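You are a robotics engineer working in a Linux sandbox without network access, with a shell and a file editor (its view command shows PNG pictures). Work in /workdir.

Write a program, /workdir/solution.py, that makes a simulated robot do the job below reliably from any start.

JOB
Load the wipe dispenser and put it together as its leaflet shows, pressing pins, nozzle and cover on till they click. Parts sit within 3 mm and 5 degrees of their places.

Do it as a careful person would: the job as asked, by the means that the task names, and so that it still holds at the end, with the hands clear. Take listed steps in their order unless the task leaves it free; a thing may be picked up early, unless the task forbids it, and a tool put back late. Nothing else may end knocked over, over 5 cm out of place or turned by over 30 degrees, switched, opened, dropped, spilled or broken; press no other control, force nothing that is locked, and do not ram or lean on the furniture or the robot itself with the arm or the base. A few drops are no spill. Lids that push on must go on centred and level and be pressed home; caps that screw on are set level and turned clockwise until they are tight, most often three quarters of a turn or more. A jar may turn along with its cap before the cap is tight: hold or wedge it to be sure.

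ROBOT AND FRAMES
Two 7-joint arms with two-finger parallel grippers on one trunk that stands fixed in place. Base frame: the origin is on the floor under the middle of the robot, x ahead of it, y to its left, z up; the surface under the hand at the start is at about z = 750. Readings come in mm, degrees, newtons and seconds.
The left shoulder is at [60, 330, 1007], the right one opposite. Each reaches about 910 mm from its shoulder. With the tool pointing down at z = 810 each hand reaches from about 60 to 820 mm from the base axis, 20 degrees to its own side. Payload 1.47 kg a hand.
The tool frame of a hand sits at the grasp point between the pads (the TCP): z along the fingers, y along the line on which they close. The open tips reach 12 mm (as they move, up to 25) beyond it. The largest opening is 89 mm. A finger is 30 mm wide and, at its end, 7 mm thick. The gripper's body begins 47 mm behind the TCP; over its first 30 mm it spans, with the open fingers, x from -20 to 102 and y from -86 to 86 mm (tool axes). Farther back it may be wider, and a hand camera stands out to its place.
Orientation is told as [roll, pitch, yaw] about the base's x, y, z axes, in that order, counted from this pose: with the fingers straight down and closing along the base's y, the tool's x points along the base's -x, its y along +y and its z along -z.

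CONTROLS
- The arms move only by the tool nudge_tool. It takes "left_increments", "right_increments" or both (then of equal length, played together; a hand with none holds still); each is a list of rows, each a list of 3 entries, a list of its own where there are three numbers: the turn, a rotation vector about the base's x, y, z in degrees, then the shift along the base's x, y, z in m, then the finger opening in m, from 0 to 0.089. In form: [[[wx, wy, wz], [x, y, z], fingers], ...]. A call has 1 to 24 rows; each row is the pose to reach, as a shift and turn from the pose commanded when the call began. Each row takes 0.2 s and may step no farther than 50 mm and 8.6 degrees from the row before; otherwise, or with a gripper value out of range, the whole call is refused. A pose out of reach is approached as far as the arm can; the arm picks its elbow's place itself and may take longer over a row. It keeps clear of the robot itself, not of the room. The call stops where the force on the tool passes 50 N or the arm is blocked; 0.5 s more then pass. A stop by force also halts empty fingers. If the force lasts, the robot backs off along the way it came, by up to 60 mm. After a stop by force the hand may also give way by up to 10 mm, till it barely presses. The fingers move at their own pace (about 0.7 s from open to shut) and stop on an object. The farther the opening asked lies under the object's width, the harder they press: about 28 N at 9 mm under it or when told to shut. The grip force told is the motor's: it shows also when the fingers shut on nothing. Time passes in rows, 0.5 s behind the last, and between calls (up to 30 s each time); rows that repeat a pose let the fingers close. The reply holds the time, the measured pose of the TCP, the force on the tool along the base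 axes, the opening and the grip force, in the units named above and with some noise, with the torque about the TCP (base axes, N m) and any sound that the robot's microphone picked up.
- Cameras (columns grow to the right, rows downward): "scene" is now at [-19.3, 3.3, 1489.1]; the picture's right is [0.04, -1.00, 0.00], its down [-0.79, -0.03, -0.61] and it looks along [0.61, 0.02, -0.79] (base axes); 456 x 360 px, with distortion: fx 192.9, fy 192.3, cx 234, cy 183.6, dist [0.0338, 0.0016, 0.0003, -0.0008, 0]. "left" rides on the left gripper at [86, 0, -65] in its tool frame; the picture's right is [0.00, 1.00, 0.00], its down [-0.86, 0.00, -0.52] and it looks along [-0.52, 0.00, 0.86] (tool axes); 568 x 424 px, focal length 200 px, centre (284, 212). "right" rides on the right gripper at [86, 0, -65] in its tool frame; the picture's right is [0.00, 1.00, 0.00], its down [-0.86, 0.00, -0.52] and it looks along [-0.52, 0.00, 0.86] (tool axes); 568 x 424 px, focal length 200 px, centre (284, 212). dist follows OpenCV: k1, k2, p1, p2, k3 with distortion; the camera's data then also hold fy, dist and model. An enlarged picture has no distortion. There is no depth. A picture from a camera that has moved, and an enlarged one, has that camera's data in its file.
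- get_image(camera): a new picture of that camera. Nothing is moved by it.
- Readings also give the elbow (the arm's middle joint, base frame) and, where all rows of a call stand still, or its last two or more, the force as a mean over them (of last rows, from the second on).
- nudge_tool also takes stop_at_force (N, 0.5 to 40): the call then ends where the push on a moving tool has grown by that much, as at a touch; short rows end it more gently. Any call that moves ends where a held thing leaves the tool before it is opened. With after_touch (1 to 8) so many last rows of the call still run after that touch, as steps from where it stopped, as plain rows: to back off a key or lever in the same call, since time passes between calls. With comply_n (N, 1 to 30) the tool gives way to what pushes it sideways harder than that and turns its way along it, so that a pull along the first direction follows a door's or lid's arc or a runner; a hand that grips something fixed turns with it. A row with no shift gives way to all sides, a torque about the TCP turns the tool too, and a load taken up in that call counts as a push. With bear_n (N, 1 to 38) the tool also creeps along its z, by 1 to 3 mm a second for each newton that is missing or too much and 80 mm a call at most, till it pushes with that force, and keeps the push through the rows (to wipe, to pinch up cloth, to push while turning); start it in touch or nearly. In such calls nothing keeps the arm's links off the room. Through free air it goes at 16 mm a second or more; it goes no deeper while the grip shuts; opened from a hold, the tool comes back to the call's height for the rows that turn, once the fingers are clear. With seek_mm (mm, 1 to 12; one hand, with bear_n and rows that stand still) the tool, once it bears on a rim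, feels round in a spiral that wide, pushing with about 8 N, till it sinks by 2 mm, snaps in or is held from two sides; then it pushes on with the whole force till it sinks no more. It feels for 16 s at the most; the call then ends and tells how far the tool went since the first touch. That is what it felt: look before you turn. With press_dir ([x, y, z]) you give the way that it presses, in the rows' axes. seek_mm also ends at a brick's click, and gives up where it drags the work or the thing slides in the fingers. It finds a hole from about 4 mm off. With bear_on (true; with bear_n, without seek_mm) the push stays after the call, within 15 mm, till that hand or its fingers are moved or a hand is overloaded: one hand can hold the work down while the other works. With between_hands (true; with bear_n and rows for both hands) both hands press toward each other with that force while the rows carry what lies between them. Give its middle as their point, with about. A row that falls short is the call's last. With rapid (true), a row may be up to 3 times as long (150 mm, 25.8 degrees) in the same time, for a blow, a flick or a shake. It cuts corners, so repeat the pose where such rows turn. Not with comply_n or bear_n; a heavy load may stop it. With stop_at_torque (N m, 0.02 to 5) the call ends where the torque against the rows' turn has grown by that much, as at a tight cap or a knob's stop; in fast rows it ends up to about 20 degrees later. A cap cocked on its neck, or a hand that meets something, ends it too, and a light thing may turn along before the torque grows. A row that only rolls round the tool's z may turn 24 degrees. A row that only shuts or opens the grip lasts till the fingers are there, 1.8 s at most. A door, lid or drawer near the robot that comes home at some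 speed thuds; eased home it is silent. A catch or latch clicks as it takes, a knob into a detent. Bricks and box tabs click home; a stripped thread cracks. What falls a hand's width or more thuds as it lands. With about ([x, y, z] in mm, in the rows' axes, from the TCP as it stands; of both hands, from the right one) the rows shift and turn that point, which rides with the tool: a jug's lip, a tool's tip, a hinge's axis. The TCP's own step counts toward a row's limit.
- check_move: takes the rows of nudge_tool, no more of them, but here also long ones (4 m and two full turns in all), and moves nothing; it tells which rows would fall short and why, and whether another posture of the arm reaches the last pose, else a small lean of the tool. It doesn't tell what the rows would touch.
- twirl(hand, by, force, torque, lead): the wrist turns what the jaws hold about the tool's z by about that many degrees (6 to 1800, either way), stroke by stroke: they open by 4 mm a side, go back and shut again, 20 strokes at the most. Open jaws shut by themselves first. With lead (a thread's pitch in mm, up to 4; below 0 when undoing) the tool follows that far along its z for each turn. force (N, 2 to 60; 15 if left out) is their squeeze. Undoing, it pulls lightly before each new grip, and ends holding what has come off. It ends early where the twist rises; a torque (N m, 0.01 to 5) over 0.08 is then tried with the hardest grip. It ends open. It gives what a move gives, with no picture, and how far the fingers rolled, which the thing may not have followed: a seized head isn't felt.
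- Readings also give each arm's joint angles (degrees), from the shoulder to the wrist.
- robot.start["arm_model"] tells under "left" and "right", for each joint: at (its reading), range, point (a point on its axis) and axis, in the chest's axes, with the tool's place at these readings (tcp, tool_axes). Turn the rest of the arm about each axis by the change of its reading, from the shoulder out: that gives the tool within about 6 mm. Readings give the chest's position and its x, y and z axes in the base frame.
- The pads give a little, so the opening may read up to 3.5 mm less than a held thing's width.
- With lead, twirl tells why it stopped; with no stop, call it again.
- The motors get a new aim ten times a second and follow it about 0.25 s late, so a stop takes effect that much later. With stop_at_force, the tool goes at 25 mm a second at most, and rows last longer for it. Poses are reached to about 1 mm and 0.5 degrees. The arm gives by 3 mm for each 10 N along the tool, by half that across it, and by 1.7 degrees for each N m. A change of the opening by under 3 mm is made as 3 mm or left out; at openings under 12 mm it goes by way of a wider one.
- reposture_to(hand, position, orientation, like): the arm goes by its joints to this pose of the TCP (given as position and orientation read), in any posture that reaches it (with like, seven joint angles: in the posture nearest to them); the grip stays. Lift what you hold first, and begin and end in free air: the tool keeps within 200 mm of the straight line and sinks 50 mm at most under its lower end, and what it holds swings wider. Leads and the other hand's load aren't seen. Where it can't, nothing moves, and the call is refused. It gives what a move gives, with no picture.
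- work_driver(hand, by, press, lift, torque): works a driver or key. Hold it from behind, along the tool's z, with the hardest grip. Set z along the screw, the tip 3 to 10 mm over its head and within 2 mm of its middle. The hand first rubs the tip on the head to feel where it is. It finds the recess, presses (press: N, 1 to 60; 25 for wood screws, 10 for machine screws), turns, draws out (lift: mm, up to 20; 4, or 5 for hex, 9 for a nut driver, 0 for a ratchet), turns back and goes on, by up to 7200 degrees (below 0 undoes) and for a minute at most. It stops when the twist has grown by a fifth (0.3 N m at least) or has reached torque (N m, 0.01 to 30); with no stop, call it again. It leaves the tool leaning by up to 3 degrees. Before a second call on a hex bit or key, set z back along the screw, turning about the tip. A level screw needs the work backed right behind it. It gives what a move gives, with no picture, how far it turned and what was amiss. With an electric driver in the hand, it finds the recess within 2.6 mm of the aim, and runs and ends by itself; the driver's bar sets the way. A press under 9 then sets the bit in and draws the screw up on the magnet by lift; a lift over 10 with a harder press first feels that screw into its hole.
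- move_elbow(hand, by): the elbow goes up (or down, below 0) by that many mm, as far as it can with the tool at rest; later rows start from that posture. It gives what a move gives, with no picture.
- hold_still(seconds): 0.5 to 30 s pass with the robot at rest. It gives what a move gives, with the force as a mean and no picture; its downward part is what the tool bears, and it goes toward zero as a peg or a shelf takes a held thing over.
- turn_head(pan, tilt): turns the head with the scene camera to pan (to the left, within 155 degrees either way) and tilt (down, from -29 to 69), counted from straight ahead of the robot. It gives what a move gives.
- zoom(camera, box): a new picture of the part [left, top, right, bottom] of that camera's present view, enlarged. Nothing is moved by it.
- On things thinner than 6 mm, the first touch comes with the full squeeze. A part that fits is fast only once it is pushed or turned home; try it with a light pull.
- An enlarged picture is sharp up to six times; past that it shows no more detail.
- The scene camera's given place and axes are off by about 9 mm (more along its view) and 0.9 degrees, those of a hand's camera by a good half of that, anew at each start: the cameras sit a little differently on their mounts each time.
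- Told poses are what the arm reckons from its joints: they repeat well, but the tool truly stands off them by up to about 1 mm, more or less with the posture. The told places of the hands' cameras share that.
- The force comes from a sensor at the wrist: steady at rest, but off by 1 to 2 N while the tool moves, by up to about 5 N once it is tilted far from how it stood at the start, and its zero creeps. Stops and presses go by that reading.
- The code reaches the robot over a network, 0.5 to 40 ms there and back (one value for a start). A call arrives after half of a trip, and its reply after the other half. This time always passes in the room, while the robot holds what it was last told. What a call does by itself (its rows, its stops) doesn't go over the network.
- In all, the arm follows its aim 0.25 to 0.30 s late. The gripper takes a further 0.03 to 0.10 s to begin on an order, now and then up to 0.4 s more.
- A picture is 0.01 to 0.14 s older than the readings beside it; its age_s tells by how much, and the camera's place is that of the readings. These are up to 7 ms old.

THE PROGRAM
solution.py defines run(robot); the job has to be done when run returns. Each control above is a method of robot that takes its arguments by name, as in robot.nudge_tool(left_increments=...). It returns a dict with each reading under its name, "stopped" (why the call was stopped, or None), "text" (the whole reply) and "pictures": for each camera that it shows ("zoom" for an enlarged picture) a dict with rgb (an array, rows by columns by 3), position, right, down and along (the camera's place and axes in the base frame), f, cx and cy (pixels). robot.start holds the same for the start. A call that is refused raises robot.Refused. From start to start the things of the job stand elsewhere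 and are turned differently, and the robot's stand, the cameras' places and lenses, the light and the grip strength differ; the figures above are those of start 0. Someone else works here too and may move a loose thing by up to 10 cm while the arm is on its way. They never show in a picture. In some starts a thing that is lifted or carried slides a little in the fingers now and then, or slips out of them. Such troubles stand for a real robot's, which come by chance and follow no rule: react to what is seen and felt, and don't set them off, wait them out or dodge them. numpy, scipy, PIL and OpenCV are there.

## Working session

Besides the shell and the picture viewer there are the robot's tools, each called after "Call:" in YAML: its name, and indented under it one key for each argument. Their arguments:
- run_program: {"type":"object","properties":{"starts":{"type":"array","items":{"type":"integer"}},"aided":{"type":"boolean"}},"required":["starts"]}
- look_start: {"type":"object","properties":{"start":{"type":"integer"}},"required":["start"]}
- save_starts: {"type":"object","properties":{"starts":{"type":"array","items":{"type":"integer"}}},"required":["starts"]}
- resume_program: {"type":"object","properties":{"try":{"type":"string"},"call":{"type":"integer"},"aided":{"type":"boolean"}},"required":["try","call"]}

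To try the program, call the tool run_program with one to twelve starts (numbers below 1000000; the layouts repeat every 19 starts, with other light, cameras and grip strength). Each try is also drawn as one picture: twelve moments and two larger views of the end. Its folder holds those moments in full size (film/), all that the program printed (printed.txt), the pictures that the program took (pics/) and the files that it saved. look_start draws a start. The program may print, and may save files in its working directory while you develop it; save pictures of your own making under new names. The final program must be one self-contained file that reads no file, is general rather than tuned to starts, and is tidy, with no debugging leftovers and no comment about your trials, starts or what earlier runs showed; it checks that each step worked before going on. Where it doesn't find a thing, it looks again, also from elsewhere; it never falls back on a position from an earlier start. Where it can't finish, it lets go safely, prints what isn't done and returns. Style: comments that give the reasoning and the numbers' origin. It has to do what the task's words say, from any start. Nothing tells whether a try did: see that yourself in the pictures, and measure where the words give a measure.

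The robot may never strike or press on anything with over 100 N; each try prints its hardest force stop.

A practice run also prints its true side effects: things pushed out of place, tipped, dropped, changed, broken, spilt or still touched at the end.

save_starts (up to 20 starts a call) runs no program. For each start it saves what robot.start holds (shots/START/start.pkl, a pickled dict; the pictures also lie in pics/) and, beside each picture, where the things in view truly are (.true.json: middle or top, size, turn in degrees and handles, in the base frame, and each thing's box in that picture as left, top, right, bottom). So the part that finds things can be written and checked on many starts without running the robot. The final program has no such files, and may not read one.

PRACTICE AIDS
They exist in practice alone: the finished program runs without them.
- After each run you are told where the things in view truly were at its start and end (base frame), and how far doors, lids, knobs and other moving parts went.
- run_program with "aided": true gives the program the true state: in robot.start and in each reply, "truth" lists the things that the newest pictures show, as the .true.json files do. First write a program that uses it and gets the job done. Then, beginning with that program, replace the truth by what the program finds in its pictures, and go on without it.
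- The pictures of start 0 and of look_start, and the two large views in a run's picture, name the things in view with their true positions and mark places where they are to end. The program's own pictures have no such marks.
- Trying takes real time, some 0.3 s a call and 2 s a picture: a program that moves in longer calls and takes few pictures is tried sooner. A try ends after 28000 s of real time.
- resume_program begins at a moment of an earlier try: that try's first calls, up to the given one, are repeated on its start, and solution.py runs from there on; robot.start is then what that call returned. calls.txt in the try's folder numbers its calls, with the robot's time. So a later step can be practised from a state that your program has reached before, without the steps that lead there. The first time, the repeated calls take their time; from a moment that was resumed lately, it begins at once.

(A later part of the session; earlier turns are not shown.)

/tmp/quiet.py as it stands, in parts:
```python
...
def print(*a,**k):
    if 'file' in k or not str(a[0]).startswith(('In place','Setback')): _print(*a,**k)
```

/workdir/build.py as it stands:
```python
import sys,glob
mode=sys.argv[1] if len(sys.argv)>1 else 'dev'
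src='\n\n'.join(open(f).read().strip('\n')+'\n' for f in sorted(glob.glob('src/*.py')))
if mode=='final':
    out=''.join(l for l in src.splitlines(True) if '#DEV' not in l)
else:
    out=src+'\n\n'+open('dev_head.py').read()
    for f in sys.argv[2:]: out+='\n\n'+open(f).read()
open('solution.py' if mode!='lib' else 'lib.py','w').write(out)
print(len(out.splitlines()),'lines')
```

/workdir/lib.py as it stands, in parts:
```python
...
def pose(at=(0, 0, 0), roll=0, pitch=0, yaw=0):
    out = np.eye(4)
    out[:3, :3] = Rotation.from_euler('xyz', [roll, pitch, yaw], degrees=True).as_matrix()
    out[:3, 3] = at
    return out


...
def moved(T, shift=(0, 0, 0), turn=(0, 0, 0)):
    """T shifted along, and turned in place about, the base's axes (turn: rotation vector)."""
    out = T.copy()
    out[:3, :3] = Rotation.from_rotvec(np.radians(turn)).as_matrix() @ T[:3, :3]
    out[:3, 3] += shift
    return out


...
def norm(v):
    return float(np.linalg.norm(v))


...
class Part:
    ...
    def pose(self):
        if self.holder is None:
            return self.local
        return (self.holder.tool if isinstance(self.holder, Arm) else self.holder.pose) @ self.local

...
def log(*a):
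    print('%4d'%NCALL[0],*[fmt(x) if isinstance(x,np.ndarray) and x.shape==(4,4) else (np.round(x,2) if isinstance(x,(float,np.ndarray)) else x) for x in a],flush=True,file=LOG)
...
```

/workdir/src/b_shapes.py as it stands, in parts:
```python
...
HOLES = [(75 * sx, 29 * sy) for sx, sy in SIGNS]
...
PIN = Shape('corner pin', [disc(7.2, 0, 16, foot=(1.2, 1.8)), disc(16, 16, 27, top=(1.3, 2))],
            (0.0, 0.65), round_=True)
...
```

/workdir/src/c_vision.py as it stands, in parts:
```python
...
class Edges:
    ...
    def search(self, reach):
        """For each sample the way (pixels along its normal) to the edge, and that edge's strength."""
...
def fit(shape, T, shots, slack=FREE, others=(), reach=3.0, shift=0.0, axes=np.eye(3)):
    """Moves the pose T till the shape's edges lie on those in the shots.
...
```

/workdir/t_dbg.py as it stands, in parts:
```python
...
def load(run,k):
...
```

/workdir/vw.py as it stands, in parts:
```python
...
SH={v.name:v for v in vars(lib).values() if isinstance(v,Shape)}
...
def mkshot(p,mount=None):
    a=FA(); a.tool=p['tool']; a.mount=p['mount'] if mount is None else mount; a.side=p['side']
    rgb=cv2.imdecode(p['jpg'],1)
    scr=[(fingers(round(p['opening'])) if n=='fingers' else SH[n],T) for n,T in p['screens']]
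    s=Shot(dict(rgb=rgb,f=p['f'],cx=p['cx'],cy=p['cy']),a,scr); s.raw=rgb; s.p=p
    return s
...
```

```bash
cd /workdir; cat t_tr.py; cat dev_head.py; cat x_run.py x_quiet.py; cat sm.sh; cat ed.py; ls runs | tail -30
```

```text
# replays every single-shot track from the previous good pose, with small prior errors
from vw import *
import time
g=np.random.default_rng(0)
for d in sorted(glob.glob('runs/%s*/shots.pkl'%sys.argv[1])):
    D=pickle.load(open(d,'rb'))['shots']; errs=[];qs=[]; good=None; t0=time.time(); n=0
    for p in D:
        m=[x for x in p['marks'] if x[0] in('lid','case')]
        if not m or p['call']<60 or len(p['screens'])<2 or p['screens'][1][0]=='lid' and m[0][0]=='lid': continue
        name,T,q=m[0]
        if q<0.8:
            if good is None or good[0]!=name: continue
            T=good[1]
        good=(name,T); s=mkshot(p)
        oth=[(PIN,T@pose((*h,-4))) for h in HOLES] if p['screens'][1][0].startswith('nozzle') else []
        for k in range(2):
            P,q2=fit(SH[name],moved(T,g.uniform(-1,1,3)*(3,3,2),(0,0,g.uniform(-.7,.7))),[s],(5,5,1.5,.2,.2,3),oth,shift=5); n+=1
            errs.append(norm((P-T)[:2,3])); qs.append(q2)
    print(d.split('/')[1],n,'err max %.1f med %.2f'%(max(errs),np.median(errs)),'q min',np.sort(qs)[:4].round(2),'%.2fs'%((time.time()-t0)/n),flush=True)
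import pickle, time, sys, traceback
SHOTS=[]; TRUTH={}; T0=time.time(); VERBOSE=True
import warnings; warnings.simplefilter('ignore')
def fmt(T): return '[%s | %s]'%(' '.join('%.1f'%v for v in T[:3,3]),' '.join('%.1f'%v for v in Rotation.from_matrix(T[:3,:3]).as_euler('xyz',degrees=True)))
NCALL=[0]; LOG=open('log.txt','w') if __name__!='lib' else sys.stdout
def log(*a):
    print('%4d'%NCALL[0],*[fmt(x) if isinstance(x,np.ndarray) and x.shape==(4,4) else (np.round(x,2) if isinstance(x,(float,np.ndarray)) else x) for x in a],flush=True,file=LOG)
def trace(arm,n,opt):
    NCALL[0]+=1
    if VERBOSE or arm.stopped:
        extra=[l for l in arm.text.split('\n') if 'sound' in l.lower() or 'heard' in l.lower() or 'click' in l.lower()]
        log('     .',arm.side[0],n,opt or '',arm.tool@DOWN,'F',arm.force,'w',arm.opening,arm.squeeze,'q',arm.joints.round().astype(int).tolist(),(arm.stopped or '')[:110],*extra)
def keep(shot,reply):
    NCALL[0]+=1
    p=reply['pictures']['zoom']
    shot.n=len(SHOTS)
    SHOTS.append(dict(jpg=cv2.imencode('.png',p['rgb'])[1],f=p['f'],cx=p['cx'],cy=p['cy'],side=shot.arm.side,tool=shot.tool,opening=shot.arm.opening,mount=shot.arm.mount,truth=reply.get('truth'),call=NCALL[0],marks=[],screens=[(s.name,T) for s,T in shot.screens]))
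    if reply.get('truth'): TRUTH['last']=reply['truth']
def mark(shot,shape,T,q=None):
    if hasattr(shot,'n'): SHOTS[shot.n]['marks'].append((shape.name,T,q)); SHOTS[shot.n]['mount']=shot.arm.mount
def dump(extra=None): pickle.dump(dict(shots=SHOTS,hunts=HUNTS,extra=extra),open('shots.pkl','wb'))
def hunted(scene,shape,shots,point,T,share):
    HUNTS.append(dict(shape=shape.name,shots=[s.n for s in shots],point=point,T=T,share=share,board=scene.board,parts=[(p.shape.name,p.pose,p.holder is not None) for p in scene.parts],call=NCALL[0]))
    if T is not None:
        for s in shots: mark(s,shape,T,share)
HUNTS=[]
def save(job,k):
    sc=job.scene
    st=dict(arms=[dict(mount=a.mount,aim=a.aim,order=a.order) for a in job.arms],board=sc.board,
        parts=[(p.shape.name,p.local,p.holder is not None) for p in sc.parts],active=sc.active and sc.active.side,k=k,ncall=NCALL[0],start={x:v for x,v in START[0].items() if x!='truth'} if k<=0 else None)
    pickle.dump(st,open('state%02d.pkl'%k,'wb'))
    log('STATE',k)
START=[None]
def restore(robot,path,k):
    st=pickle.load(open(f'{path}/state{k:02d}.pkl','rb')); first=pickle.load(open(f'{path}/state00.pkl','rb'))['start']
    class R: start=first; Refused=robot.Refused
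    job=Job(R); now=robot.hold_still(seconds=0.5); START[0]=first; sc=job.scene
    SH={v.name:v for v in globals().values() if isinstance(v,Shape)}
    for a,d in zip(job.arms,st['arms']): a.robot=robot; a.note(now); a.__dict__.update(d); a.aim=a.aim if norm(offset(a.aim,a.tool)[0])<3 else a.tool
    sc.board=st['board']
    for n,T,inside in st['parts']:
        p=Part(SH[n],T); sc.parts.append(p)
        if n=='case': sc.case=p
        if inside: p.holder=sc.case
        if inside and n=='lid': sc.lid=p
    sc.active={a.side:a for a in job.arms}.get(st['active']); NCALL[0]=st['ncall']+1
    job.todo=job.todo[max(k,0):]
    return job
RESUME=None; LAST=13
def hook(job,k): pass
def run(robot):
    job=None
    try:
        if RESUME: job=restore(robot,*RESUME)
        else:
            START[0]=robot.start; job=Job(robot)
            job.persist(job.eyes.prepare); save(job,-1)
        if not RESUME or RESUME[1]<0: job.persist(job.secure)
        while 13-len(job.todo)<LAST:
            save(job,13-len(job.todo)); hook(job,13-len(job.todo)); job.persist(job.step)
        save(job,LAST)
        job.persist(job.withdraw)
        print('DONE')
    except Exception as e: traceback.print_exc(file=LOG); print('FAILED at',job and 13-len(job.todo),repr(e)[:100])
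    log('real',time.time()-T0); dump()
_print=print
def print(*a,**k):
    if 'file' in k or not str(a[0]).startswith(('In place','Setback')): _print(*a,**k)
#!/bin/bash
# sm.sh PREFIX : retries per run
for d in /workdir/runs/$1*/; do echo "== $(basename $d) $(tail -1 $d/printed.txt | cut -c1-90)"; grep 'RETRY\|swing refused\| drag \| hunt ' $d/log.txt | sed -E 's/ RETRY the / /; s/\[[^]]*\]//g; s/ +/ /g' | cut -c1-75 | head -${N:-14} | tr '\n' ';'; echo; done
def sub(f,a,b,n=1):
    f='/workdir/src/'+f if '/' not in f and f[1]=='_' and f[0] in 'abcdefghij' else f
    s=open(f).read(); assert s.count(a)>=1,(f,a[:80]); open(f,'w').write(s.replace(a,b) if n==0 else s.replace(a,b,n))
def between(f,a,b,new):
    f='/workdir/src/'+f
    s=open(f).read(); i=s.index(a); j=s.index(b,i) if b else len(s); open(f,'w').write(s[:i]+new+s[j:])
042_start135
042_start141
043_start152
043_start154
043_start155
043_start156
043_start157
043_start161
043_start164
043_start165
043_start166
043_start168
043_start169
043_start170
044_start157
045_start154
046_start154
047_start171
047_start172
047_start173
047_start174
047_start175
047_start176
047_start177
047_start178
047_start179
047_start180
047_start181
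047_start182
048_start172
```

```bash
cd /workdir; python3 build.py lib; cat vw.py | head -40; cat > t_tr2.py <<'E'
from vw import *
import time
g=np.random.default_rng(0)
cases=[]
for d in sorted(glob.glob('runs/%s*/shots.pkl'%sys.argv[1])):
    D=pickle.load(open(d,'rb'))['shots']; good=None
    for p in D:
        m=[x for x in p['marks'] if x[0] in('lid','case')]
        if not m or p['call']<60 or len(p['screens'])<2 or p['screens'][1][0]=='lid' and m[0][0]=='lid': continue
        name,T,q=m[0]
        if q<0.8:
            if good is None or good[0]!=name: continue
            T=good[1]
        good=(name,T); s=mkshot(p)
        oth=[(PIN,T@pose((*h,-4))) for h in HOLES] if p['screens'][1][0].startswith('nozzle') else []
        for k in range(2):
            e=g.uniform(-1,1,3)*(3,3,2); a=g.uniform(-.7,.7)
            G=moved(T,e,(0,0,a))
            P,q2=fit(SH[name],G,[s],(5,5,1.5,.2,.2,3),oth,shift=5)
            err=norm((P-T)[:2,3])
            if err>0.8 or q2<0.8:
                P0,q0=fit(SH[name],G,[s],(5,5,1.5,.2,.2,3),oth,shift=0)
                P1,q1=fit(SH[name],P,[s],(5,5,1.5,.2,.2,3),oth,shift=5)
                print(d.split('/')[1],p['call'],name,p['screens'][1][0],'q %.2f'%q,'prior',e.round(1),'->',(P-T)[:3,3].round(1),'%.2f'%q2,'| noshift',(P0-T)[:3,3].round(1),'%.2f'%q0,'| again',(P1-T)[:3,3].round(1),'%.2f'%q1,flush=True)
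E
OMP_NUM_THREADS=1 timeout 550 python3 t_tr2.py 047 | cut -c1-200
```

```text
2224 lines
import sys,pickle,glob,importlib
from lib import *
import lib
from pk import sheet
SH={v.name:v for v in vars(lib).values() if isinstance(v,Shape)}
class FA: pass
def loadrun(run):
    d=sorted(glob.glob(f'/workdir/runs/{run}*/shots.pkl'))[-1]
    return pickle.load(open(d,'rb'))
def mkshot(p,mount=None):
    a=FA(); a.tool=p['tool']; a.mount=p['mount'] if mount is None else mount; a.side=p['side']
    rgb=cv2.imdecode(p['jpg'],1)
    scr=[(fingers(round(p['opening'])) if n=='fingers' else SH[n],T) for n,T in p['screens']]
    s=Shot(dict(rgb=rgb,f=p['f'],cx=p['cx'],cy=p['cy']),a,scr); s.raw=rgb; s.p=p
    return s
def draw(shot,items,others=(),label=''):
    im=(255*(shot.raw/255)**0.75).astype(np.uint8).copy()
    for sh,T in items:
        e=Edges(shot,sh,T,others)
        if len(e.uv)==0: continue
        g,st=e.search(0.9); good=(np.abs(g)<np.maximum(0.5*e.scale,1))&(st>EDGE_MIN)
        for (u,v),g in zip(e.uv,good): cv2.circle(im,(int(u*16-8),int(v*16-8)),14,(0,255,0) if g else (255,0,0),-1,cv2.LINE_AA,4)
    cv2.putText(im,label,(3,18),0,0.6,(255,255,0),2)
    return im
if __name__=='__main__':
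    D=loadrun(sys.argv[1])['shots']; sel=sys.argv[2]
    if sel.startswith('c'):
        a,b=map(int,sel[1:].split(':')); idx=[i for i,p in enumerate(D) if a<=p['call']<=b]
    else: idx=eval(f'list(range(len(D)))[{sel}]') if ':' in sel else eval(f'[{sel}]')
    ims=[]
    for i in idx:
        p=D[i]; s=mkshot(p); last={}
        for n,T,q in p['marks']: last[(n,tuple((T[:3,3]/15).round()))]=(n,T,q)
        ims.append(draw(s,[(SH[n],T) for n,T,q in last.values()],label='%d c%d %s %s'%(i,p['call'],p['side'][0],' '.join('%.2f'%q for _,_,q in last.values() if q is not None))))
    cols=int(sys.argv[3]) if len(sys.argv)>3 else 4
    sheet(ims,cols=min(cols,len(ims)),scale=float(sys.argv[4]) if len(sys.argv)>4 else 0.7)
047_start171 298 lid corner pin q 0.85 prior [-2.3  1.4  1.7] -> [-0.1 -0.1  0.2] 0.78 | noshift [-1.2  1.9  1.2] 0.50 | again [-0.1 -0.1  0.1] 0.79
047_start171 298 lid corner pin q 0.85 prior [-2.9  2.2  1.9] -> [-0.1 -0.1  0.2] 0.78 | noshift [-0.9  2.2  1.1] 0.55 | again [-0.1 -0.1  0.1] 0.79
047_start171 301 lid corner pin q 0.86 prior [-2.1  2.8  1.6] -> [-0.9 -0.5  0.3] 0.87 | noshift [-0.9 -0.4  0.2] 0.87 | again [-0.9 -0.5  0.2] 0.87
047_start171 301 lid corner pin q 0.86 prior [-0.1 -1.6  1.2] -> [-0.9 -0.5  0.2] 0.87 | noshift [-0.9 -0.4  0.2] 0.87 | again [-0.9 -0.5  0.2] 0.87
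047_start172 391 lid corner pin q 1.00 prior [0.  1.5 1.7] -> [2.7 3.  1.2] 0.75 | noshift [0.2 0.7 0.1] 1.00 | again [0.3 0.8 0.1] 1.00
047_start172 463 lid corner pin q 0.90 prior [ 0.4 -2.4 -0.4] -> [ 0. -0. -0.] 0.69 | noshift [ 0. -0. -0.] 0.69 | again [-0. -0. -0.] 0.69
047_start172 463 lid corner pin q 0.90 prior [-0.1 -0.4 -0.3] -> [ 0. -0. -0.] 0.69 | noshift [ 0. -0. -0.] 0.69 | again [-0. -0.  0.] 0.69
047_start172 466 lid corner pin q 0.91 prior [-2.3  2.6  0.7] -> [-0.7  0.5  0.3] 0.75 | noshift [-0.7  0.5  0.3] 0.75 | again [-0.7  0.5  0.2] 0.74
047_start172 466 lid corner pin q 0.91 prior [ 2.4  0.5 -1.8] -> [ 2.6 -1.3 -1.6] 0.57 | noshift [ 2.5 -1.2 -1.5] 0.56 | again [ 1.8 -0.9 -1.1] 0.56
047_start173 246 lid corner pin q 1.00 prior [ 2.1  1.9 -0.4] -> [ 0.4 -0.9  0.1] 1.00 | noshift [ 0.4 -0.9  0.1] 1.00 | again [ 0.6 -1.1  0.2] 1.00
047_start173 246 lid corner pin q 1.00 prior [1.9 1.1 1.3] -> [ 0.6 -1.1  0.2] 1.00 | noshift [ 0.5 -1.   0.2] 1.00 | again [ 0.6 -1.1  0.2] 1.00
047_start173 321 lid corner pin q 1.00 prior [1.1 2.5 1.3] -> [1.2 1.1 1.2] 0.81 | noshift [1.2 1.2 1.3] 0.82 | again [1.1 1.1 1.2] 0.81
047_start173 324 lid corner pin q 0.87 prior [-1.8  2.6 -1.6] -> [-0.5  2.  -0.2] 0.60 | noshift [-0.5  2.4 -0.3] 0.56 | again [-0.4 -0.3 -0. ] 0.73
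047_start173 324 lid corner pin q 0.87 prior [-1.1  2.9 -0.9] -> [-7.8 -1.6 -0.8] 0.44 | noshift [-0.3 -0.  -0. ] 0.73 | again [-7.9 -2.2 -0.8] 0.46
047_start173 524 lid corner pin q 0.99 prior [-2.3  0.7 -0.3] -> [-0.  0. -0.] 0.77 | noshift [-0.1  0.1 -0.1] 0.77 | again [ 0.1 -0.   0.1] 0.78
047_start173 527 lid corner pin q 1.00 prior [-0.2 -1.3 -1.1] -> [-2.1  1.5 -0.8] 0.62 | noshift [-0.  -0.4 -0. ] 0.86 | again [-0.  -0.3 -0. ] 0.86
047_start174 319 lid corner pin q 0.85 prior [ 0.8  2.4 -1.3] -> [-0.2 -0.3 -0.3] 0.71 | noshift [-0.1 -0.1 -0.2] 0.73 | again [0.1 0.1 0.1] 0.74
047_start174 319 lid corner pin q 0.85 prior [-2.3 -2.5  0.1] -> [0.2 0.3 0.3] 0.78 | noshift [0.1 0.1 0.1] 0.74 | again [0.3 0.5 0.5] 0.80
047_start174 322 lid corner pin q 0.44 prior [ 1.8 -2.9 -0.5] -> [-3.5 -1.9 -1.1] 0.63 | noshift [ 2.9 -0.5 -0.5] 0.39 | again [-3.7 -2.4 -1.2] 0.63
047_start174 322 lid corner pin q 0.44 prior [-1.7 -0.9 -1.1] -> [-3.9 -2.8 -1.4] 0.63 | noshift [-3.2 -0.7 -0.8] 0.63 | again [-4.1 -3.5 -1.6] 0.63
047_start174 468 lid corner pin q 1.00 prior [ 2.4 -0.2  1. ] -> [-0. -0.  0.] 0.78 | noshift [ 0. -0.  0.] 0.78 | again [ 0.  -0.1 -0. ] 0.78
047_start174 468 lid corner pin q 1.00 prior [ 1.3 -1.1  1.6] -> [-0.  0.  0.] 0.78 | noshift [-0.  0.  0.] 0.78 | again [ 0. -0. -0.] 0.78
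047_start174 471 lid corner pin q 1.00 prior [ 1.1  0.5 -1.5] -> [-0.3 -4.3 -1. ] 0.56 | noshift [ 0.1  0.2 -0.3] 0.88 | again [ 0.1 -1.9 -0.4] 0.75
047_start175 235 case side window q 0.97 prior [ 1.5 -0.4  1.9] -> [-4.4 -2.3  1.4] 0.77 | noshift [ 4.  -2.2  1.4] 0.33 | again [-0.8 -0.2  0.1] 0.99
047_start175 248 case side window q 0.98 prior [2.  0.1 1.8] -> [-3.7 -1.8  1.1] 0.79 | noshift [4.2 0.7 1.4] 0.22 | again [-0.6 -0.   0.1] 0.98
047_start175 259 case side window q 0.96 prior [1.4 0.4 1.9] -> [-4.5 -2.   1.3] 0.80 | noshift [3.5 2.3 1.6] 0.30 | again [-1.1  0.   0.1] 0.99
047_start175 284 case side window q 0.98 prior [-1.1 -2.1  2. ] -> [-3.9 -2.1  1.3] 0.80 | noshift [-2.6 -2.4  1.6] 0.51 | again [-0.6 -0.2  0.2] 0.98
047_start175 294 case side window q 0.97 prior [-0.9 -2.9  1.7] -> [-3.4 -1.4  1. ] 0.79 | noshift [-1.7 -2.7  1.8] 0.30 | again [-0.5  0.3  0. ] 0.99
047_start175 344 lid corner pin q 1.00 prior [ 2.2  0.7 -1.2] -> [-2.8 -2.8 -1.2] 0.87 | noshift [0.1 0.8 0.1] 1.00 | again [-2.8 -2.7 -1.2] 0.88
047_start175 419 lid corner pin q 0.95 prior [-0.6  2.2 -0.2] -> [ 0.1 -0.9  0. ] 0.82 | noshift [ 0.1 -0.8  0. ] 0.82 | again [ 0.1 -0.8  0. ] 0.82
047_start175 562 lid corner pin q 1.00 prior [-0.1  0.3 -0.8] -> [ 0. -0. -0.] 0.80 | noshift [ 0. -0. -0.] 0.80 | again [ 0.  0. -0.] 0.80
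047_start175 562 lid corner pin q 1.00 prior [-2.7  1.9  1.6] -> [-0.   0.1  0.1] 0.79 | noshift [-0.   0.1  0.1] 0.80 | again [0. 0. 0.] 0.80
047_start175 565 lid corner pin q 1.00 prior [-0.   2.1 -2. ] -> [ 0.1 -1.7 -0.9] 0.66 | noshift [ 0.4  1.4 -1. ] 0.28 | again [-0.2  0.1 -0.2] 0.77
047_start175 565 lid corner pin q 1.00 prior [ 1.6 -1.   1.4] -> [-0.8  1.6  0.5] 0.81 | noshift [-0.6  1.2  0.3] 0.81 | again [-0.5  1.1  0.2] 0.81
047_start175 576 lid corner pin q 1.00 prior [2.3 2.3 0.2] -> [-0.5  0.6  0. ] 0.80 | noshift [-0.5  0.7  0.1] 0.80 | again [-0.4  0.7  0. ] 0.80
047_start175 576 lid corner pin q 1.00 prior [-0.3  1.8  1.3] -> [-0.8  1.3  0.3] 0.80 | noshift [-0.7  1.1  0.3] 0.80 | again [-0.5  0.9  0.1] 0.79
047_start175 630 lid nozzle q 0.71 prior [-1.5 -2.9  0.6] -> [0.7 1.1 1.8] 1.00 | noshift [0.7 1.1 1.8] 1.00 | again [0.7 1.1 1.9] 1.00
047_start175 630 lid nozzle q 0.71 prior [2.4 2.2 0.1] -> [0.7 1.1 1.8] 1.00 | noshift [0.7 1.1 1.8] 1.00 | again [0.7 1.1 1.9] 1.00
047_start175 633 lid nozzle q 0.69 prior [1.3 1.3 0.7] -> [1.  1.  1.7] 0.99 | noshift [1.  1.  1.7] 0.99 | again [1.  1.  1.7] 0.99
047_start175 633 lid nozzle q 0.69 prior [0.5 0.1 0.1] -> [1.  1.  1.6] 0.99 | noshift [1.  1.  1.6] 0.99 | again [1.  1.  1.7] 0.99
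047_start175 640 lid nozzle q 0.70 prior [-0.8  2.1  0. ] -> [0.8 1.2 1.7] 1.00 | noshift [0.8 1.3 1.7] 1.00 | again [0.8 1.2 1.8] 1.00
047_start175 640 lid nozzle q 0.70 prior [-0.3 -1.3  0.1] -> [0.8 1.2 1.7] 1.00 | noshift [0.8 1.2 1.7] 1.00 | again [0.8 1.2 1.8] 1.00
047_start175 643 lid nozzle q 0.68 prior [-1.9 -0.1  0.3] -> [1.1 1.4 1.6] 0.99 | noshift [1.1 1.4 1.4] 0.98 | again [1.1 1.4 1.6] 0.99
047_start175 643 lid nozzle q 0.68 prior [2.6 0.3 1.7] -> [1.1 1.4 1.7] 0.99 | noshift [1.1 1.4 1.7] 0.99 | again [1.1 1.4 1.7] 0.99
047_start175 650 lid nozzle q 0.66 prior [1.6 1.6 0.2] -> [1.1 1.2 1.8] 0.99 | noshift [1.1 1.2 1.8] 0.99 | again [1.1 1.2 1.9] 1.00
047_start175 650 lid nozzle q 0.66 prior [-0.7 -1.3  1.9] -> [1.1 1.2 1.9] 0.99 | noshift [1.1 1.2 1.9] 0.99 | again [1.1 1.2 1.9] 1.00
047_start175 653 lid nozzle q 0.66 prior [ 2.5 -1.2 -0.3] -> [1.1 1.1 1.6] 0.99 | noshift [1.1 1.1 1.6] 0.99 | again [1.1 1.1 1.7] 0.99
047_start175 653 lid nozzle q 0.66 prior [-0.9 -0.3  0.4] -> [1.1 1.1 1.6] 0.99 | noshift [1.1 1.1 1.6] 0.99 | again [1.1 1.1 1.7] 0.99
047_start175 660 lid nozzle q 0.67 prior [-1.  -3.  -0.1] -> [1.2 1.3 1.8] 1.00 | noshift [1.2 1.3 1.8] 0.99 | again [1.2 1.3 1.9] 1.00
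047_start175 660 lid nozzle q 0.67 prior [-2.4 -1.5  1.2] -> [1.2 1.3 1.9] 1.00 | noshift [1.2 1.3 1.9] 1.00 | again [1.2 1.3 1.9] 1.00
047_start175 663 lid nozzle q 0.65 prior [-0.7  1.9 -0.9] -> [ 1.5  2.3 -0.8] 0.67 | noshift [ 1.4  2.2 -0.7] 0.67 | again [ 1.4  2.2 -0.6] 0.67
047_start175 663 lid nozzle q 0.65 prior [ 0.3 -0.4  0.6] -> [1.  1.1 1.6] 0.99 | noshift [1.  1.1 1.6] 0.99 | again [1.  1.  1.6] 0.99
047_start175 670 lid nozzle q 0.64 prior [-2.  -1.2  0.7] -> [0.7 1.3 1.6] 1.00 | noshift [0.7 1.3 1.6] 1.00 | again [0.7 1.3 1.6] 1.00
047_start175 670 lid nozzle q 0.64 prior [ 1.1  1.6 -1.7] -> [ 2.5 -0.6 -1.7] 0.46 | noshift [0.7 1.3 1.5] 0.99 | again [ 0.5 -0.6 -1.7] 0.53
047_start175 673 lid nozzle q 0.61 prior [ 2.1 -0.9  0.3] -> [1.  1.3 1.6] 0.98 | noshift [1.  1.3 1.6] 0.98 | again [1.  1.3 1.8] 0.99
047_start175 673 lid nozzle q 0.61 prior [ 0.8 -2.5  1.1] -> [1.  1.3 1.7] 0.99 | noshift [ 1.  -1.9  1.9] 0.73 | again [1.  1.2 1.8] 0.99
047_start175 680 lid nozzle q 0.65 prior [ 1.1 -0.6 -0. ] -> [1.1 1.3 1.8] 1.00 | noshift [1.1 1.3 1.8] 1.00 | again [1.1 1.2 1.9] 1.00
047_start175 680 lid nozzle q 0.65 prior [-0.8 -2.7  1.9] -> [1.1 1.3 1.9] 1.00 | noshift [ 1.1 -0.4  2. ] 0.73 | again [1.1 1.2 1.9] 1.00
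047_start175 683 lid nozzle q 0.59 prior [1.5 0.2 1.3] -> [1.1 1.1 1.6] 0.96 | noshift [1.1 1.1 1.6] 0.96 | again [1.1 1.1 1.6] 0.96
047_start175 683 lid nozzle q 0.59 prior [-2.3  0.9 -1.3] -> [ 1.7  2.7 -1.3] 0.65 | noshift [-2.7  2.3 -1.1] 0.22 | again [ 1.7  2.7 -1.3] 0.65
047_start175 690 lid nozzle q 0.63 prior [1.1 2.6 0.5] -> [1.  1.2 1.9] 1.00 | noshift [1.  1.2 1.9] 1.00 | again [1.  1.2 1.9] 1.00
047_start175 690 lid nozzle q 0.63 prior [0.3 1.6 0.8] -> [1.  1.2 1.9] 1.00 | noshift [1.  1.2 1.9] 1.00 | again [1.  1.2 1.9] 1.00
047_start175 693 lid nozzle q 0.58 prior [0.9 2.6 0.7] -> [0.9 1.3 1.9] 0.98 | noshift [0.9 1.3 1.9] 0.98 | again [0.9 1.3 2. ] 0.98
047_start175 693 lid nozzle q 0.58 prior [2.5 2.  1.4] -> [0.9 1.3 2. ] 0.98 | noshift [0.9 1.3 2. ] 0.98 | again [0.8 1.3 2. ] 0.98
047_start175 700 lid nozzle q 0.63 prior [-1.3  1.7 -0.9] -> [1.  1.3 1.5] 0.98 | noshift [1.  1.3 1.5] 0.98 | again [1.  1.3 1.6] 0.98
047_start175 700 lid nozzle q 0.63 prior [1.1 1.8 0.6] -> [1.  1.3 1.5] 0.98 | noshift [1.  1.3 1.5] 0.98 | again [1.  1.3 1.6] 0.98
047_start175 703 lid nozzle q 0.56 prior [ 0.4 -2.9  0.3] -> [1.2 0.9 1.4] 0.97 | noshift [1.3 0.3 1.4] 0.92 | again [1.2 1.  1.5] 0.97
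047_start175 703 lid nozzle q 0.56 prior [-2.5 -0.7 -1.3] -> [ 1.9 -1.2 -1.4] 0.65 | noshift [-3.5 -1.1 -1.3] 0.17 | again [ 1.9 -1.2 -1.4] 0.65
047_start175 710 lid nozzle q 0.60 prior [-2.9  2.  -0. ] -> [0.9 1.3 1.9] 0.99 | noshift [0.9 1.3 1.9] 0.99 | again [0.9 1.4 2. ] 0.99
047_start175 710 lid nozzle q 0.60 prior [ 0.6  2.1 -0.8] -> [ 2.4  0.  -0.7] 0.53 | noshift [0.9 1.3 1.9] 0.99 | again [ 2.3  0.1 -0.6] 0.53
047_start175 713 lid nozzle q 0.57 prior [-2.7 -1.4 -1.7] -> [ 1.5 -1.2 -1.7] 0.66 | noshift [-3.3 -1.2 -1.8] 0.14 | again [ 1.5 -1.2 -1.7] 0.66
047_start175 713 lid nozzle q 0.57 prior [ 0.3 -1.9 -1.7] -> [ 1.5 -1.2 -1.7] 0.66 | noshift [ 1.5 -1.2 -1.7] 0.66 | again [ 1.5 -1.1 -1.7] 0.66
047_start175 752 lid nozzle cover q 0.59 prior [-2.1 -2.4  1.9] -> [0.9 1.2 1.8] 1.00 | noshift [0.9 1.2 1.8] 1.00 | again [0.9 1.2 1.8] 1.00
047_start175 752 lid nozzle cover q 0.59 prior [ 1.4  0.4 -1.7] -> [-0.8 -0.1 -1.7] 0.48 | noshift [ 1.1 -0.1 -1.6] 0.52 | again [-0.8 -0.1 -1.7] 0.48
047_start176 266 case side window q 0.98 prior [ 0.8  2.  -0.9] -> [-1.1  0.1  0. ] 0.96 | noshift [-1.1  0.1  0. ] 0.96 | again [-1.2  0.1  0. ] 0.96
047_start176 266 case side window q 0.98 prior [ 2.4  1.2 -1.2] -> [-1.   0.1 -0. ] 0.95 | noshift [-1.   0.1 -0. ] 0.96 | again [-1.2  0.1  0. ] 0.96
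047_start176 408 lid corner pin q 0.99 prior [ 0.9  0.6 -1.9] -> [ 2.2  8.6 -2.9] 0.60 | noshift [ 0.  0. -0.] 0.92 | again [ 2.2  8.7 -2.9] 0.60
047_start176 411 lid corner pin q 0.99 prior [-1.  -0.9  1.8] -> [-3.2 -5.4  1.5] 0.48 | noshift [-0.1 -0.6  0.1] 0.83 | again [ 0.  -1.3  0.2] 0.81
047_start176 492 lid corner pin q 1.00 prior [-0.9  0.4  1.9] -> [1.3 3.2 0.9] 0.81 | noshift [-0.2  0.6  0.2] 1.00 | again [-0.2  0.7  0.2] 1.00
047_start177 397 lid corner pin q 0.98 prior [-1.1 -2.7  2. ] -> [ 3.3 -3.6  1.5] 0.71 | noshift [ 0.2 -1.   0.4] 1.00 | again [ 0.2 -0.6  0.1] 0.99
047_start177 534 lid corner pin q 0.99 prior [-1.1  2.5  0.4] -> [0.4 0.7 0.1] 0.94 | noshift [0.4 0.7 0.1] 0.94 | again [0.4 0.7 0.1] 0.94
047_start177 622 lid corner pin q 0.99 prior [0.3 0.7 1.2] -> [-0.   0.1  0.1] 0.80 | noshift [-0.   0.1  0.1] 0.79 | again [-0.  0.  0.] 0.80
047_start177 622 lid corner pin q 0.99 prior [-1.8  2.8 -0.8] -> [ 0. -0. -0.] 0.79 | noshift [-0.   1.3 -0. ] 0.57 | again [-0.  0.  0.] 0.79
047_start177 625 lid corner pin q 1.00 prior [-2.7  0.9 -2. ] -> [-0.9 -4.2 -1.7] 0.58 | noshift [-0.7 -2.1 -1. ] 0.59 | again [-0.8 -3.1 -1.3] 0.60
047_start178 333 lid corner pin q 1.00 prior [ 2.2  1.3 -1.4] -> [-3.9 -3.2 -1.8] 0.79 | noshift [ 0.1  0.3 -0. ] 0.89 | again [-3.9 -3.2 -1.8] 0.80
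047_start178 333 lid corner pin q 1.00 prior [-2.  -0.5 -1. ] -> [-3.8 -3.2 -1.7] 0.79 | noshift [ 0.1  0.2 -0. ] 0.89 | again [-3.9 -3.1 -1.8] 0.80
047_start179 214 case side window q 0.97 prior [-0.5 -0.8  1.8] -> [-1.8 -1.3  0.6] 0.82 | noshift [ 0.2 -0.3 -0. ] 1.00 | again [ 0.2 -0.3 -0. ] 1.00
047_start179 325 lid corner pin q 0.97 prior [-2.6  0.4 -1.9] -> [-0.5  4.3 -1.9] 0.53 | noshift [-0.3  2.4 -1.1] 0.54 | again [-0.4  3.9 -1.7] 0.53
047_start179 325 lid corner pin q 0.97 prior [-0.5 -2.5 -1.7] -> [-0.3  2.6 -1.2] 0.54 | noshift [-0.3 -1.5 -1.2] 0.20 | again [ 0.1  0.  -0.1] 0.79
047_start179 396 lid corner pin q 1.00 prior [ 0.4 -2.5  1.9] -> [0.1 0.8 0.1] 0.87 | noshift [ 1.6 -2.6  1.7] 0.28 | again [-0.3  0.5 -0.3] 0.93
047_start179 469 lid corner pin q 1.00 prior [-0.  -2.8 -0.4] -> [ 0. -0. -0.] 0.80 | noshift [ 0. -0. -0.] 0.80 | again [-0.  0.  0.] 0.80
047_start179 469 lid corner pin q 1.00 prior [ 2.1  1.1 -0.6] -> [ 0. -0. -0.] 0.80 | noshift [ 0. -0. -0.] 0.80 | again [-0.  0.  0.] 0.80
047_start179 472 lid corner pin q 1.00 prior [-2.7 -1.  -1.7] -> [-0.6 -4.3 -1.4] 0.59 | noshift [-0.1 -0.4 -0.2] 0.82 | again [-0.1 -0.1 -0. ] 0.82
047_start180 344 lid corner pin q 1.00 prior [ 0.8  1.  -1.6] -> [-1.3 -1.1 -1.3] 0.78 | noshift [-1.1 -0.9 -1.1] 0.78 | again [-1.1 -1.  -1.2] 0.79
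047_start180 344 lid corner pin q 1.00 prior [-2.4  2.5 -2. ] -> [-1.6 -1.4 -1.7] 0.78 | noshift [-2.   2.7 -2.1] 0.47 | again [-1.4 -1.2 -1.5] 0.78
047_start180 555 lid corner pin q 0.99 prior [ 1.7 -1.7 -0.7] -> [-0.  0. -0.] 0.79 | noshift [ 0.  0. -0.] 0.79 | again [-0.   0.1  0. ] 0.80
047_start180 555 lid corner pin q 0.99 prior [ 2.8  0.4 -1.7] -> [ 0. -0. -0.] 0.79 | noshift [ 0. -0. -0.] 0.79 | again [-0.   0.1  0. ] 0.79
047_start180 558 lid corner pin q 0.99 prior [ 2.9 -2.6  1.7] -> [0.5 2.8 0.7] 0.76 | noshift [ 0.1 -0.   0.1] 0.89 | again [0.1 0.3 0.1] 0.89
047_start180 558 lid corner pin q 0.99 prior [-2.5  0.7  1.6] -> [0.5 2.9 0.8] 0.74 | noshift [0.  0.3 0.1] 0.89 | again [0.1 0.3 0.1] 0.89
047_start181 232 lid corner pin q 0.99 prior [ 2.6  1.3 -1.7] -> [-1.1  4.7 -2. ] 0.59 | noshift [-0.1  0.1 -0.1] 1.00 | again [-1.1  4.7 -2. ] 0.60
047_start181 235 lid corner pin q 1.00 prior [-1.7  0.9 -0.8] -> [ 0.8 -0.4  0.1] 1.00 | noshift [ 0.8 -0.4  0.1] 1.00 | again [ 0.8 -0.5  0.1] 1.00
047_start181 347 lid corner pin q 1.00 prior [ 2.2  0.  -1.6] -> [-1.5 -1.2 -1.5] 0.78 | noshift [-0.3 -0.2 -0.3] 0.81 | again [-1.3 -1.1 -1.3] 0.78
047_start181 430 lid corner pin q 0.98 prior [ 2.1 -0.7  1.9] -> [ 0.6 -1.3  0.3] 0.96 | noshift [ 0.3 -0.1  0.1] 0.99 | again [ 0.2 -0.1  0.1] 0.99
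047_start182 242 lid corner pin q 0.99 prior [ 0.7 -1.3  1.9] -> [ 2.7 -2.7  1. ] 0.69 | noshift [ 0.2 -0.6  0.1] 1.00 | again [ 0.2 -0.7  0.1] 1.00
047_start182 335 lid corner pin q 0.91 prior [ 1.3  1.9 -1.5] -> [ 0.8  2.5 -1.3] 0.60 | noshift [ 0.1  0.  -0.1] 0.83 | again [ 0.7  2.4 -1.1] 0.68
047_start182 338 lid corner pin q 0.92 prior [-0.3  1.8 -1.7] -> [ 3.2  2.  -1.8] 0.63 | noshift [-0.1  0.2 -0.1] 0.87 | again [ 3.3  2.1 -1.9] 0.63
047_start182 500 lid corner pin q 0.97 prior [ 2.1  0.5 -1.5] -> [ 0.1 -0.  -0.1] 0.75 | noshift [ 0.1 -0.  -0.1] 0.75 | again [-0.  0.  0.] 0.75
047_start182 500 lid corner pin q 0.97 prior [-2.6  2.8 -1.4] -> [ 0.1 -0.  -0.1] 0.75 | noshift [-1.1  1.9 -0.9] 0.10 | again [-0.  0.  0.] 0.75
047_start182 503 lid corner pin q 0.97 prior [ 0.2 -1.1 -1.7] -> [ 0.3 -0.1 -0.2] 0.77 | noshift [ 0.2 -0.1 -0.2] 0.77 | again [ 0.1 -0.  -0.1] 0.77
047_start182 503 lid corner pin q 0.97 prior [-0.6 -2.3 -1.7] -> [ 0.7 -1.2 -0.5] 0.68 | noshift [ 0.2 -0.1 -0.2] 0.77 | again [ 0.2 -0.  -0.1] 0.77
```

```bash
cd /workdir; awk '$1>=700' runs/047_start175/log.txt | grep -v ' \. \| press ' | cut -c1-150 | head -50; tail -22 runs/047_start175/printed.txt | cut -c1-200
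```

```text
 700 track [501.2 -74.2 763.6 | 0.0 0.0 -89.9] 0.63 1
 702 in hand [0.12 0.18 0.59] [ 0.06  0.83 -0.  ] 0.92
 703 track [501.2 -73.3 763.7 | -0.0 0.0 -89.9] 0.56 2
 704 aligned (-1, -1) [ 0.16 -0.08 -0.58]
 705 lowered nozzle True 8.58 [-0.2  0.1  0.8]
 706 lowered nozzle True 8.58 [-0.6 -0.2  0.8]
 709 in hand [0.07 0.19 0.68] [ 0.02  1.1  -0.  ] 0.93
 710 track [501.2 -79.1 763.9 | 0.0 0.0 -89.9] 0.6 1
 712 in hand [0.03 0.13 0.67] [0.07 1.09 0.  ] 0.93
 713 track [501.2 -78.2 763.4 | 0.0 -0.0 -89.9] 0.57 2
 714 aligned (1, -1) [ 0.2  -0.46  0.12]
 715 lowered nozzle False 2.88 [-0.3  0.   0.1]
 718 in case [0.8 -2.3 80.7 | 1.2 1.0 60.0] 0.71
 738 in case [1.0 -0.9 79.3 | 0.5 1.2 0.0] 0.95
 738 STATE 12
 738 pick nozzle cover right [331.2 -406.3 803.7 | 0.0 -0.0 -69.9] 18 34 3
 741 far [331.4 -406.3 763.0 | 0.0 0.0 -90.1] 1.0
 743 near [331.3 -406.1 763.9 | 0.0 -0.0 -90.1] 1.0
 746 gripped 18.0 27.9 [-0.43  0.61  0.57]
 751 in hand [-1.34  0.16  0.48] [0.02 0.09 0.  ] 1.0
 752 track [501.2 -77.9 763.7 | -0.0 0.0 -89.9] 0.59 1
 757 track [501.0 -41.3 763.1 | -0.0 -0.0 -90.1] 0.98 1
 758 track [500.9 -41.3 762.8 | -0.0 -0.0 -90.1] 1.0 1
 763 in hand [-1.42  0.15  0.48] [-0.04  0.2   0.  ] 1.0
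 764 track [501.0 -40.7 763.6 | -0.0 0.0 -89.9] 0.97 1
 766 in hand [-1.41  0.22  0.6 ] [-0.05 -0.11  0.  ] 1.0
 767 track [501.1 -40.8 763.4 | -0.0 -0.0 -89.9] 0.99 2
 768 aligned (0, 0) [ 0.1  -0.05 -0.04]
 769 lowered nozzle cover True 9.04 [-0.1 -0.1  1.1]
 770 lowered nozzle cover True 9.04 [-0.2 -0.2  1.1]
 773 in hand [-1.44  0.16  0.46] [-0.06  0.14  0.  ] 1.0
 774 track [500.9 -40.6 763.6 | -0.0 0.0 -89.9] 0.96 1
 776 in hand [-1.38  0.22  0.92] [-0.03 -0.27 -0.  ] 0.99
 777 track [500.9 -40.6 763.5 | -0.1 0.0 -89.9] 0.99 2
 778 aligned (1, 0) [-0.36 -0.16 -0.17]
 779 lowered nozzle cover True 9.37 [-0.1  0.   0.8]
 780 lowered nozzle cover True 9.27 [ 0.  -0.1  1.2]
 783 in hand [-1.46  0.16  0.9 ] [-0.06 -0.17 -0.  ] 1.0
 784 track [500.8 -40.3 763.5 | -0.0 0.0 -89.9] 0.95 1
 786 in hand [-1.38  0.25  0.89] [-0.02 -0.31 -0.  ] 0.99
 787 track [500.8 -40.4 763.5 | -0.0 -0.0 -89.9] 0.99 2
 788 aligned (-1, 0) [ 0.14  0.12 -0.11]
 789 lowered nozzle cover False 3.11 [-0.3  0.   0.6]
 792 in case [-2.5 -0.9 89.5 | -0.3 0.3 -60.0] 0.99
 795 in case [-2.7 -0.7 89.7 | 0.0 0.2 -60.0] 1.0
 798 in case [-2.4 -1.0 89.5 | 0.0 0.3 -60.0] 0.96
 801 in case [-1.6 -1.9 88.8 | -0.9 -0.3 -60.0] 0.97
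 801 RETRY the nozzle cover does not sit right
 806 in case [-2.6 -0.5 89.4 | 0.0 0.1 -0.0] 0.99
 807 in case [-2.6 -0.5 89.6 | 0.1 0.1 -0.0] 1.0
DONE
```

```bash
cd /workdir; cat > t_click.py <<'E'
import glob,re,sys
for d in sorted(glob.glob('runs/04[0-9]*/log.txt')):
    k=None; last=None; out=[]
    for l in open(d):
        m=re.search(r'STATE (-?\d+)',l)
        if m:
            if k is not None and k>=7 and last: 
                if 'True' not in last: out.append((k,last.strip()[:80]))
            k=int(m.group(1)); last=None
        elif ' press ' in l: last=l
    if out: print(d,out)
E
python3 t_click.py; tail -12 runs/047_start175/log.txt | cut -c1-150; ls runs/047_start175
```

```text
runs/046_start154/log.txt [(10, '700 press 874.3 [-4.22  2.91 44.12] [-0.7  0.3] False')]
runs/047_start175/log.txt [(11, '736 press 883.1 [-2.88 -2.32 42.6 ] [-0.4 -0.6] False')]
 848 press 901.9 [-1.55 -0.79 16.83] [-0.2  0.1] False
 849      . r 3  [500.7 -40.7 901.8 | 1.1 -0.2 -40.2] F [-0.59 -0.44 19.36] w 0.0 22.4 q [30, 14, 4, 111, -1, 54, -106] 
 849 press 901.8 [-0.3  -0.35 18.81] [-0.4  0.1] False
 850      . r 3  [500.4 -41.1 900.9 | 1.1 -0.0 -40.1] F [-1.49  0.25 20.51] w 0.0 22.0 q [29, 14, 4, 111, -1, 54, -106]  heard: snap
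 850 press 900.9 [-1.2   0.34 19.96] [-0.7 -0.3] True
 851      . r 6  [499.4 -41.3 950.7 | 1.1 -0.1 -40.1] F [-0.59 -0.11  0.8 ] w 0.0 22.6 q [29, 11, 4, 107, -1, 61, -106] 
 852 in case [-0.0 -0.8 87.9 | -0.7 0.7 0.0] 0.99
 852 STATE 13
 853      . r 0 reposture [350.1 -350.0 1039.8 | -0.1 0.1 90.0] F [-0.4  0.1  0.4] w 0.0 22.8 q [-6, -38, 1, 138, 1, 80, 85] 
 854      . r 3  [350.4 -350.0 1039.9 | -0.1 0.1 90.1] F [-0.3  -0.03  0.57] w 0.0 22.3 q [-5, -38, 1, 138, 1, 80, 85] 
 855      . l 3  [350.1 350.0 1040.1 | 0.2 -0.2 -90.2] F [-0.06  0.   -0.16] w 0.0 22.6 q [-6, -38, 1, 138, 1, 80, 85] 
 855 real 2312.63
calls.txt
film
film.png
log.txt
pics
printed.txt
shots.pkl
solution.py
state-1.pkl
state00.pkl
state01.pkl
state02.pkl
state03.pkl
state04.pkl
state05.pkl
state06.pkl
state07.pkl
state08.pkl
state09.pkl
state10.pkl
state11.pkl
state12.pkl
state13.pkl
```

```bash
cd /workdir; awk '$1>=655 && $1<=706' runs/046_start154/log.txt | grep -v ' \. .*[0-9]\] *$' | cut -c1-170 | tail -42
```

```text
 657 hunt corner pin [438.16 173.56 797.51] [473.3 90.7 861.6 | -159.9 -3.0 165.9] 0.94 3
 657 found corner pin [473.3 90.7 861.6 | -159.9 -3.0 165.9]
 657 pick corner pin left [484.8 83.6 877.9 | 19.1 -23.3 118.2] 7.2 23.2 None
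 660 far [398.1 126.4 766.0 | -0.1 73.0 90.4] 0.63
 660 pick corner pin left [397.9 155.4 794.8 | 0.0 36.0 90.4] 16 32 8.5
 663 far [406.1 131.0 766.0 | -0.1 73.0 90.4] 0.0
 663 RETRY the corner pin is not where it was
 668 in case [-75.6 -29.1 61.7 | -0.1 0.3 0.0] 0.93
 669 in case [-77.5 -31.8 72.9 | 0.5 0.2 0.0] 0.43
 670 in case [-77.5 -31.0 67.4 | 0.6 0.6 0.0] 0.61
 670 found corner pin [470.4 85.8 823.4 | -0.1 0.3 -89.7]
 675      . r 10 {'stop_at_force': 3.0} [500.4 -49.7 866.8 | -28.5 -9.7 162.7] F [-0.6  0.2  0.3] w 0.0 22.5 q [25, 12, 0, 125, 46, 39, 9] stopped in row 9 (right hand): 
 679      . l 5 {'stop_at_force': 3.0} [470.7 85.4 875.0 | -0.1 -0.2 60.0] F [0.3 0.1 0.7] w 0.0 22.4 q [25, 8, 6, 123, -2, 49, -88] stopped in row 5 (left hand): the for
 679 press 866.8 [0. 0. 0.] [0. 0.] False
 680 press 866.7 [-1.21 -0.44  2.93] [0.2 0.2] False
 681 press 866.5 [-0.63  0.64  5.32] [0.1 0.1] False
 682 press 866.4 [-0.41  0.55  7.97] [0. 0.] False
 683 press 866.4 [-1.57 -0.09 10.82] [0. 0.] False
 684 press 866.3 [-0.29  1.47 12.04] [-0.1 -0.1] False
 685 press 866.2 [-2.08  0.7  15.51] [-0.1  0.1] False
 685 press 875.0 [-0.12  0.08  0.77] [0. 0.] False
 686 press 874.9 [-0.52  0.55  3.15] [-0.1 -0.1] False
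 687 press 874.8 [-0.2  -0.05  5.86] [-0.1  0. ] False
 688 press 874.8 [-1.49  0.66  9.35] [0.1 0. ] False
 689 press 874.6 [ 0.65 -0.56 11.26] [-0.2  0.2] False
 690 press 874.6 [-0.38  0.04 14.78] [-0.2  0.2] False
 691 press 874.5 [-2.06  1.02 18.42] [-0.2  0.2] False
 692 press 874.5 [-1.74  1.65 21.28] [-0.3  0.2] False
 693 press 874.5 [-0.8   0.38 22.25] [-0.4  0.2] False
 694 press 874.5 [-2.49  1.45 25.96] [-0.5  0.2] False
 695 press 874.5 [-2.53  2.27 28.94] [-0.5  0.2] False
 696 press 874.5 [-2.12  1.39 31.34] [-0.6  0.3] False
 697 press 874.4 [-3.7   2.41 35.05] [-0.6  0.3] False
 698 press 874.4 [-3.01  1.34 37.52] [-0.7  0.3] False
 699 press 874.4 [-2.52  1.83 40.33] [-0.7  0.4] False
 700 press 874.3 [-4.22  2.91 44.12] [-0.7  0.3] False
 705 in case [-75.2 -28.8 61.9 | -0.1 -0.1 -0.0] 1.0
 705 STATE 11
 705 pick nozzle left [264.5 140.2 784.9 | 11.2 -26.1 -17.6] 38 54 3
```

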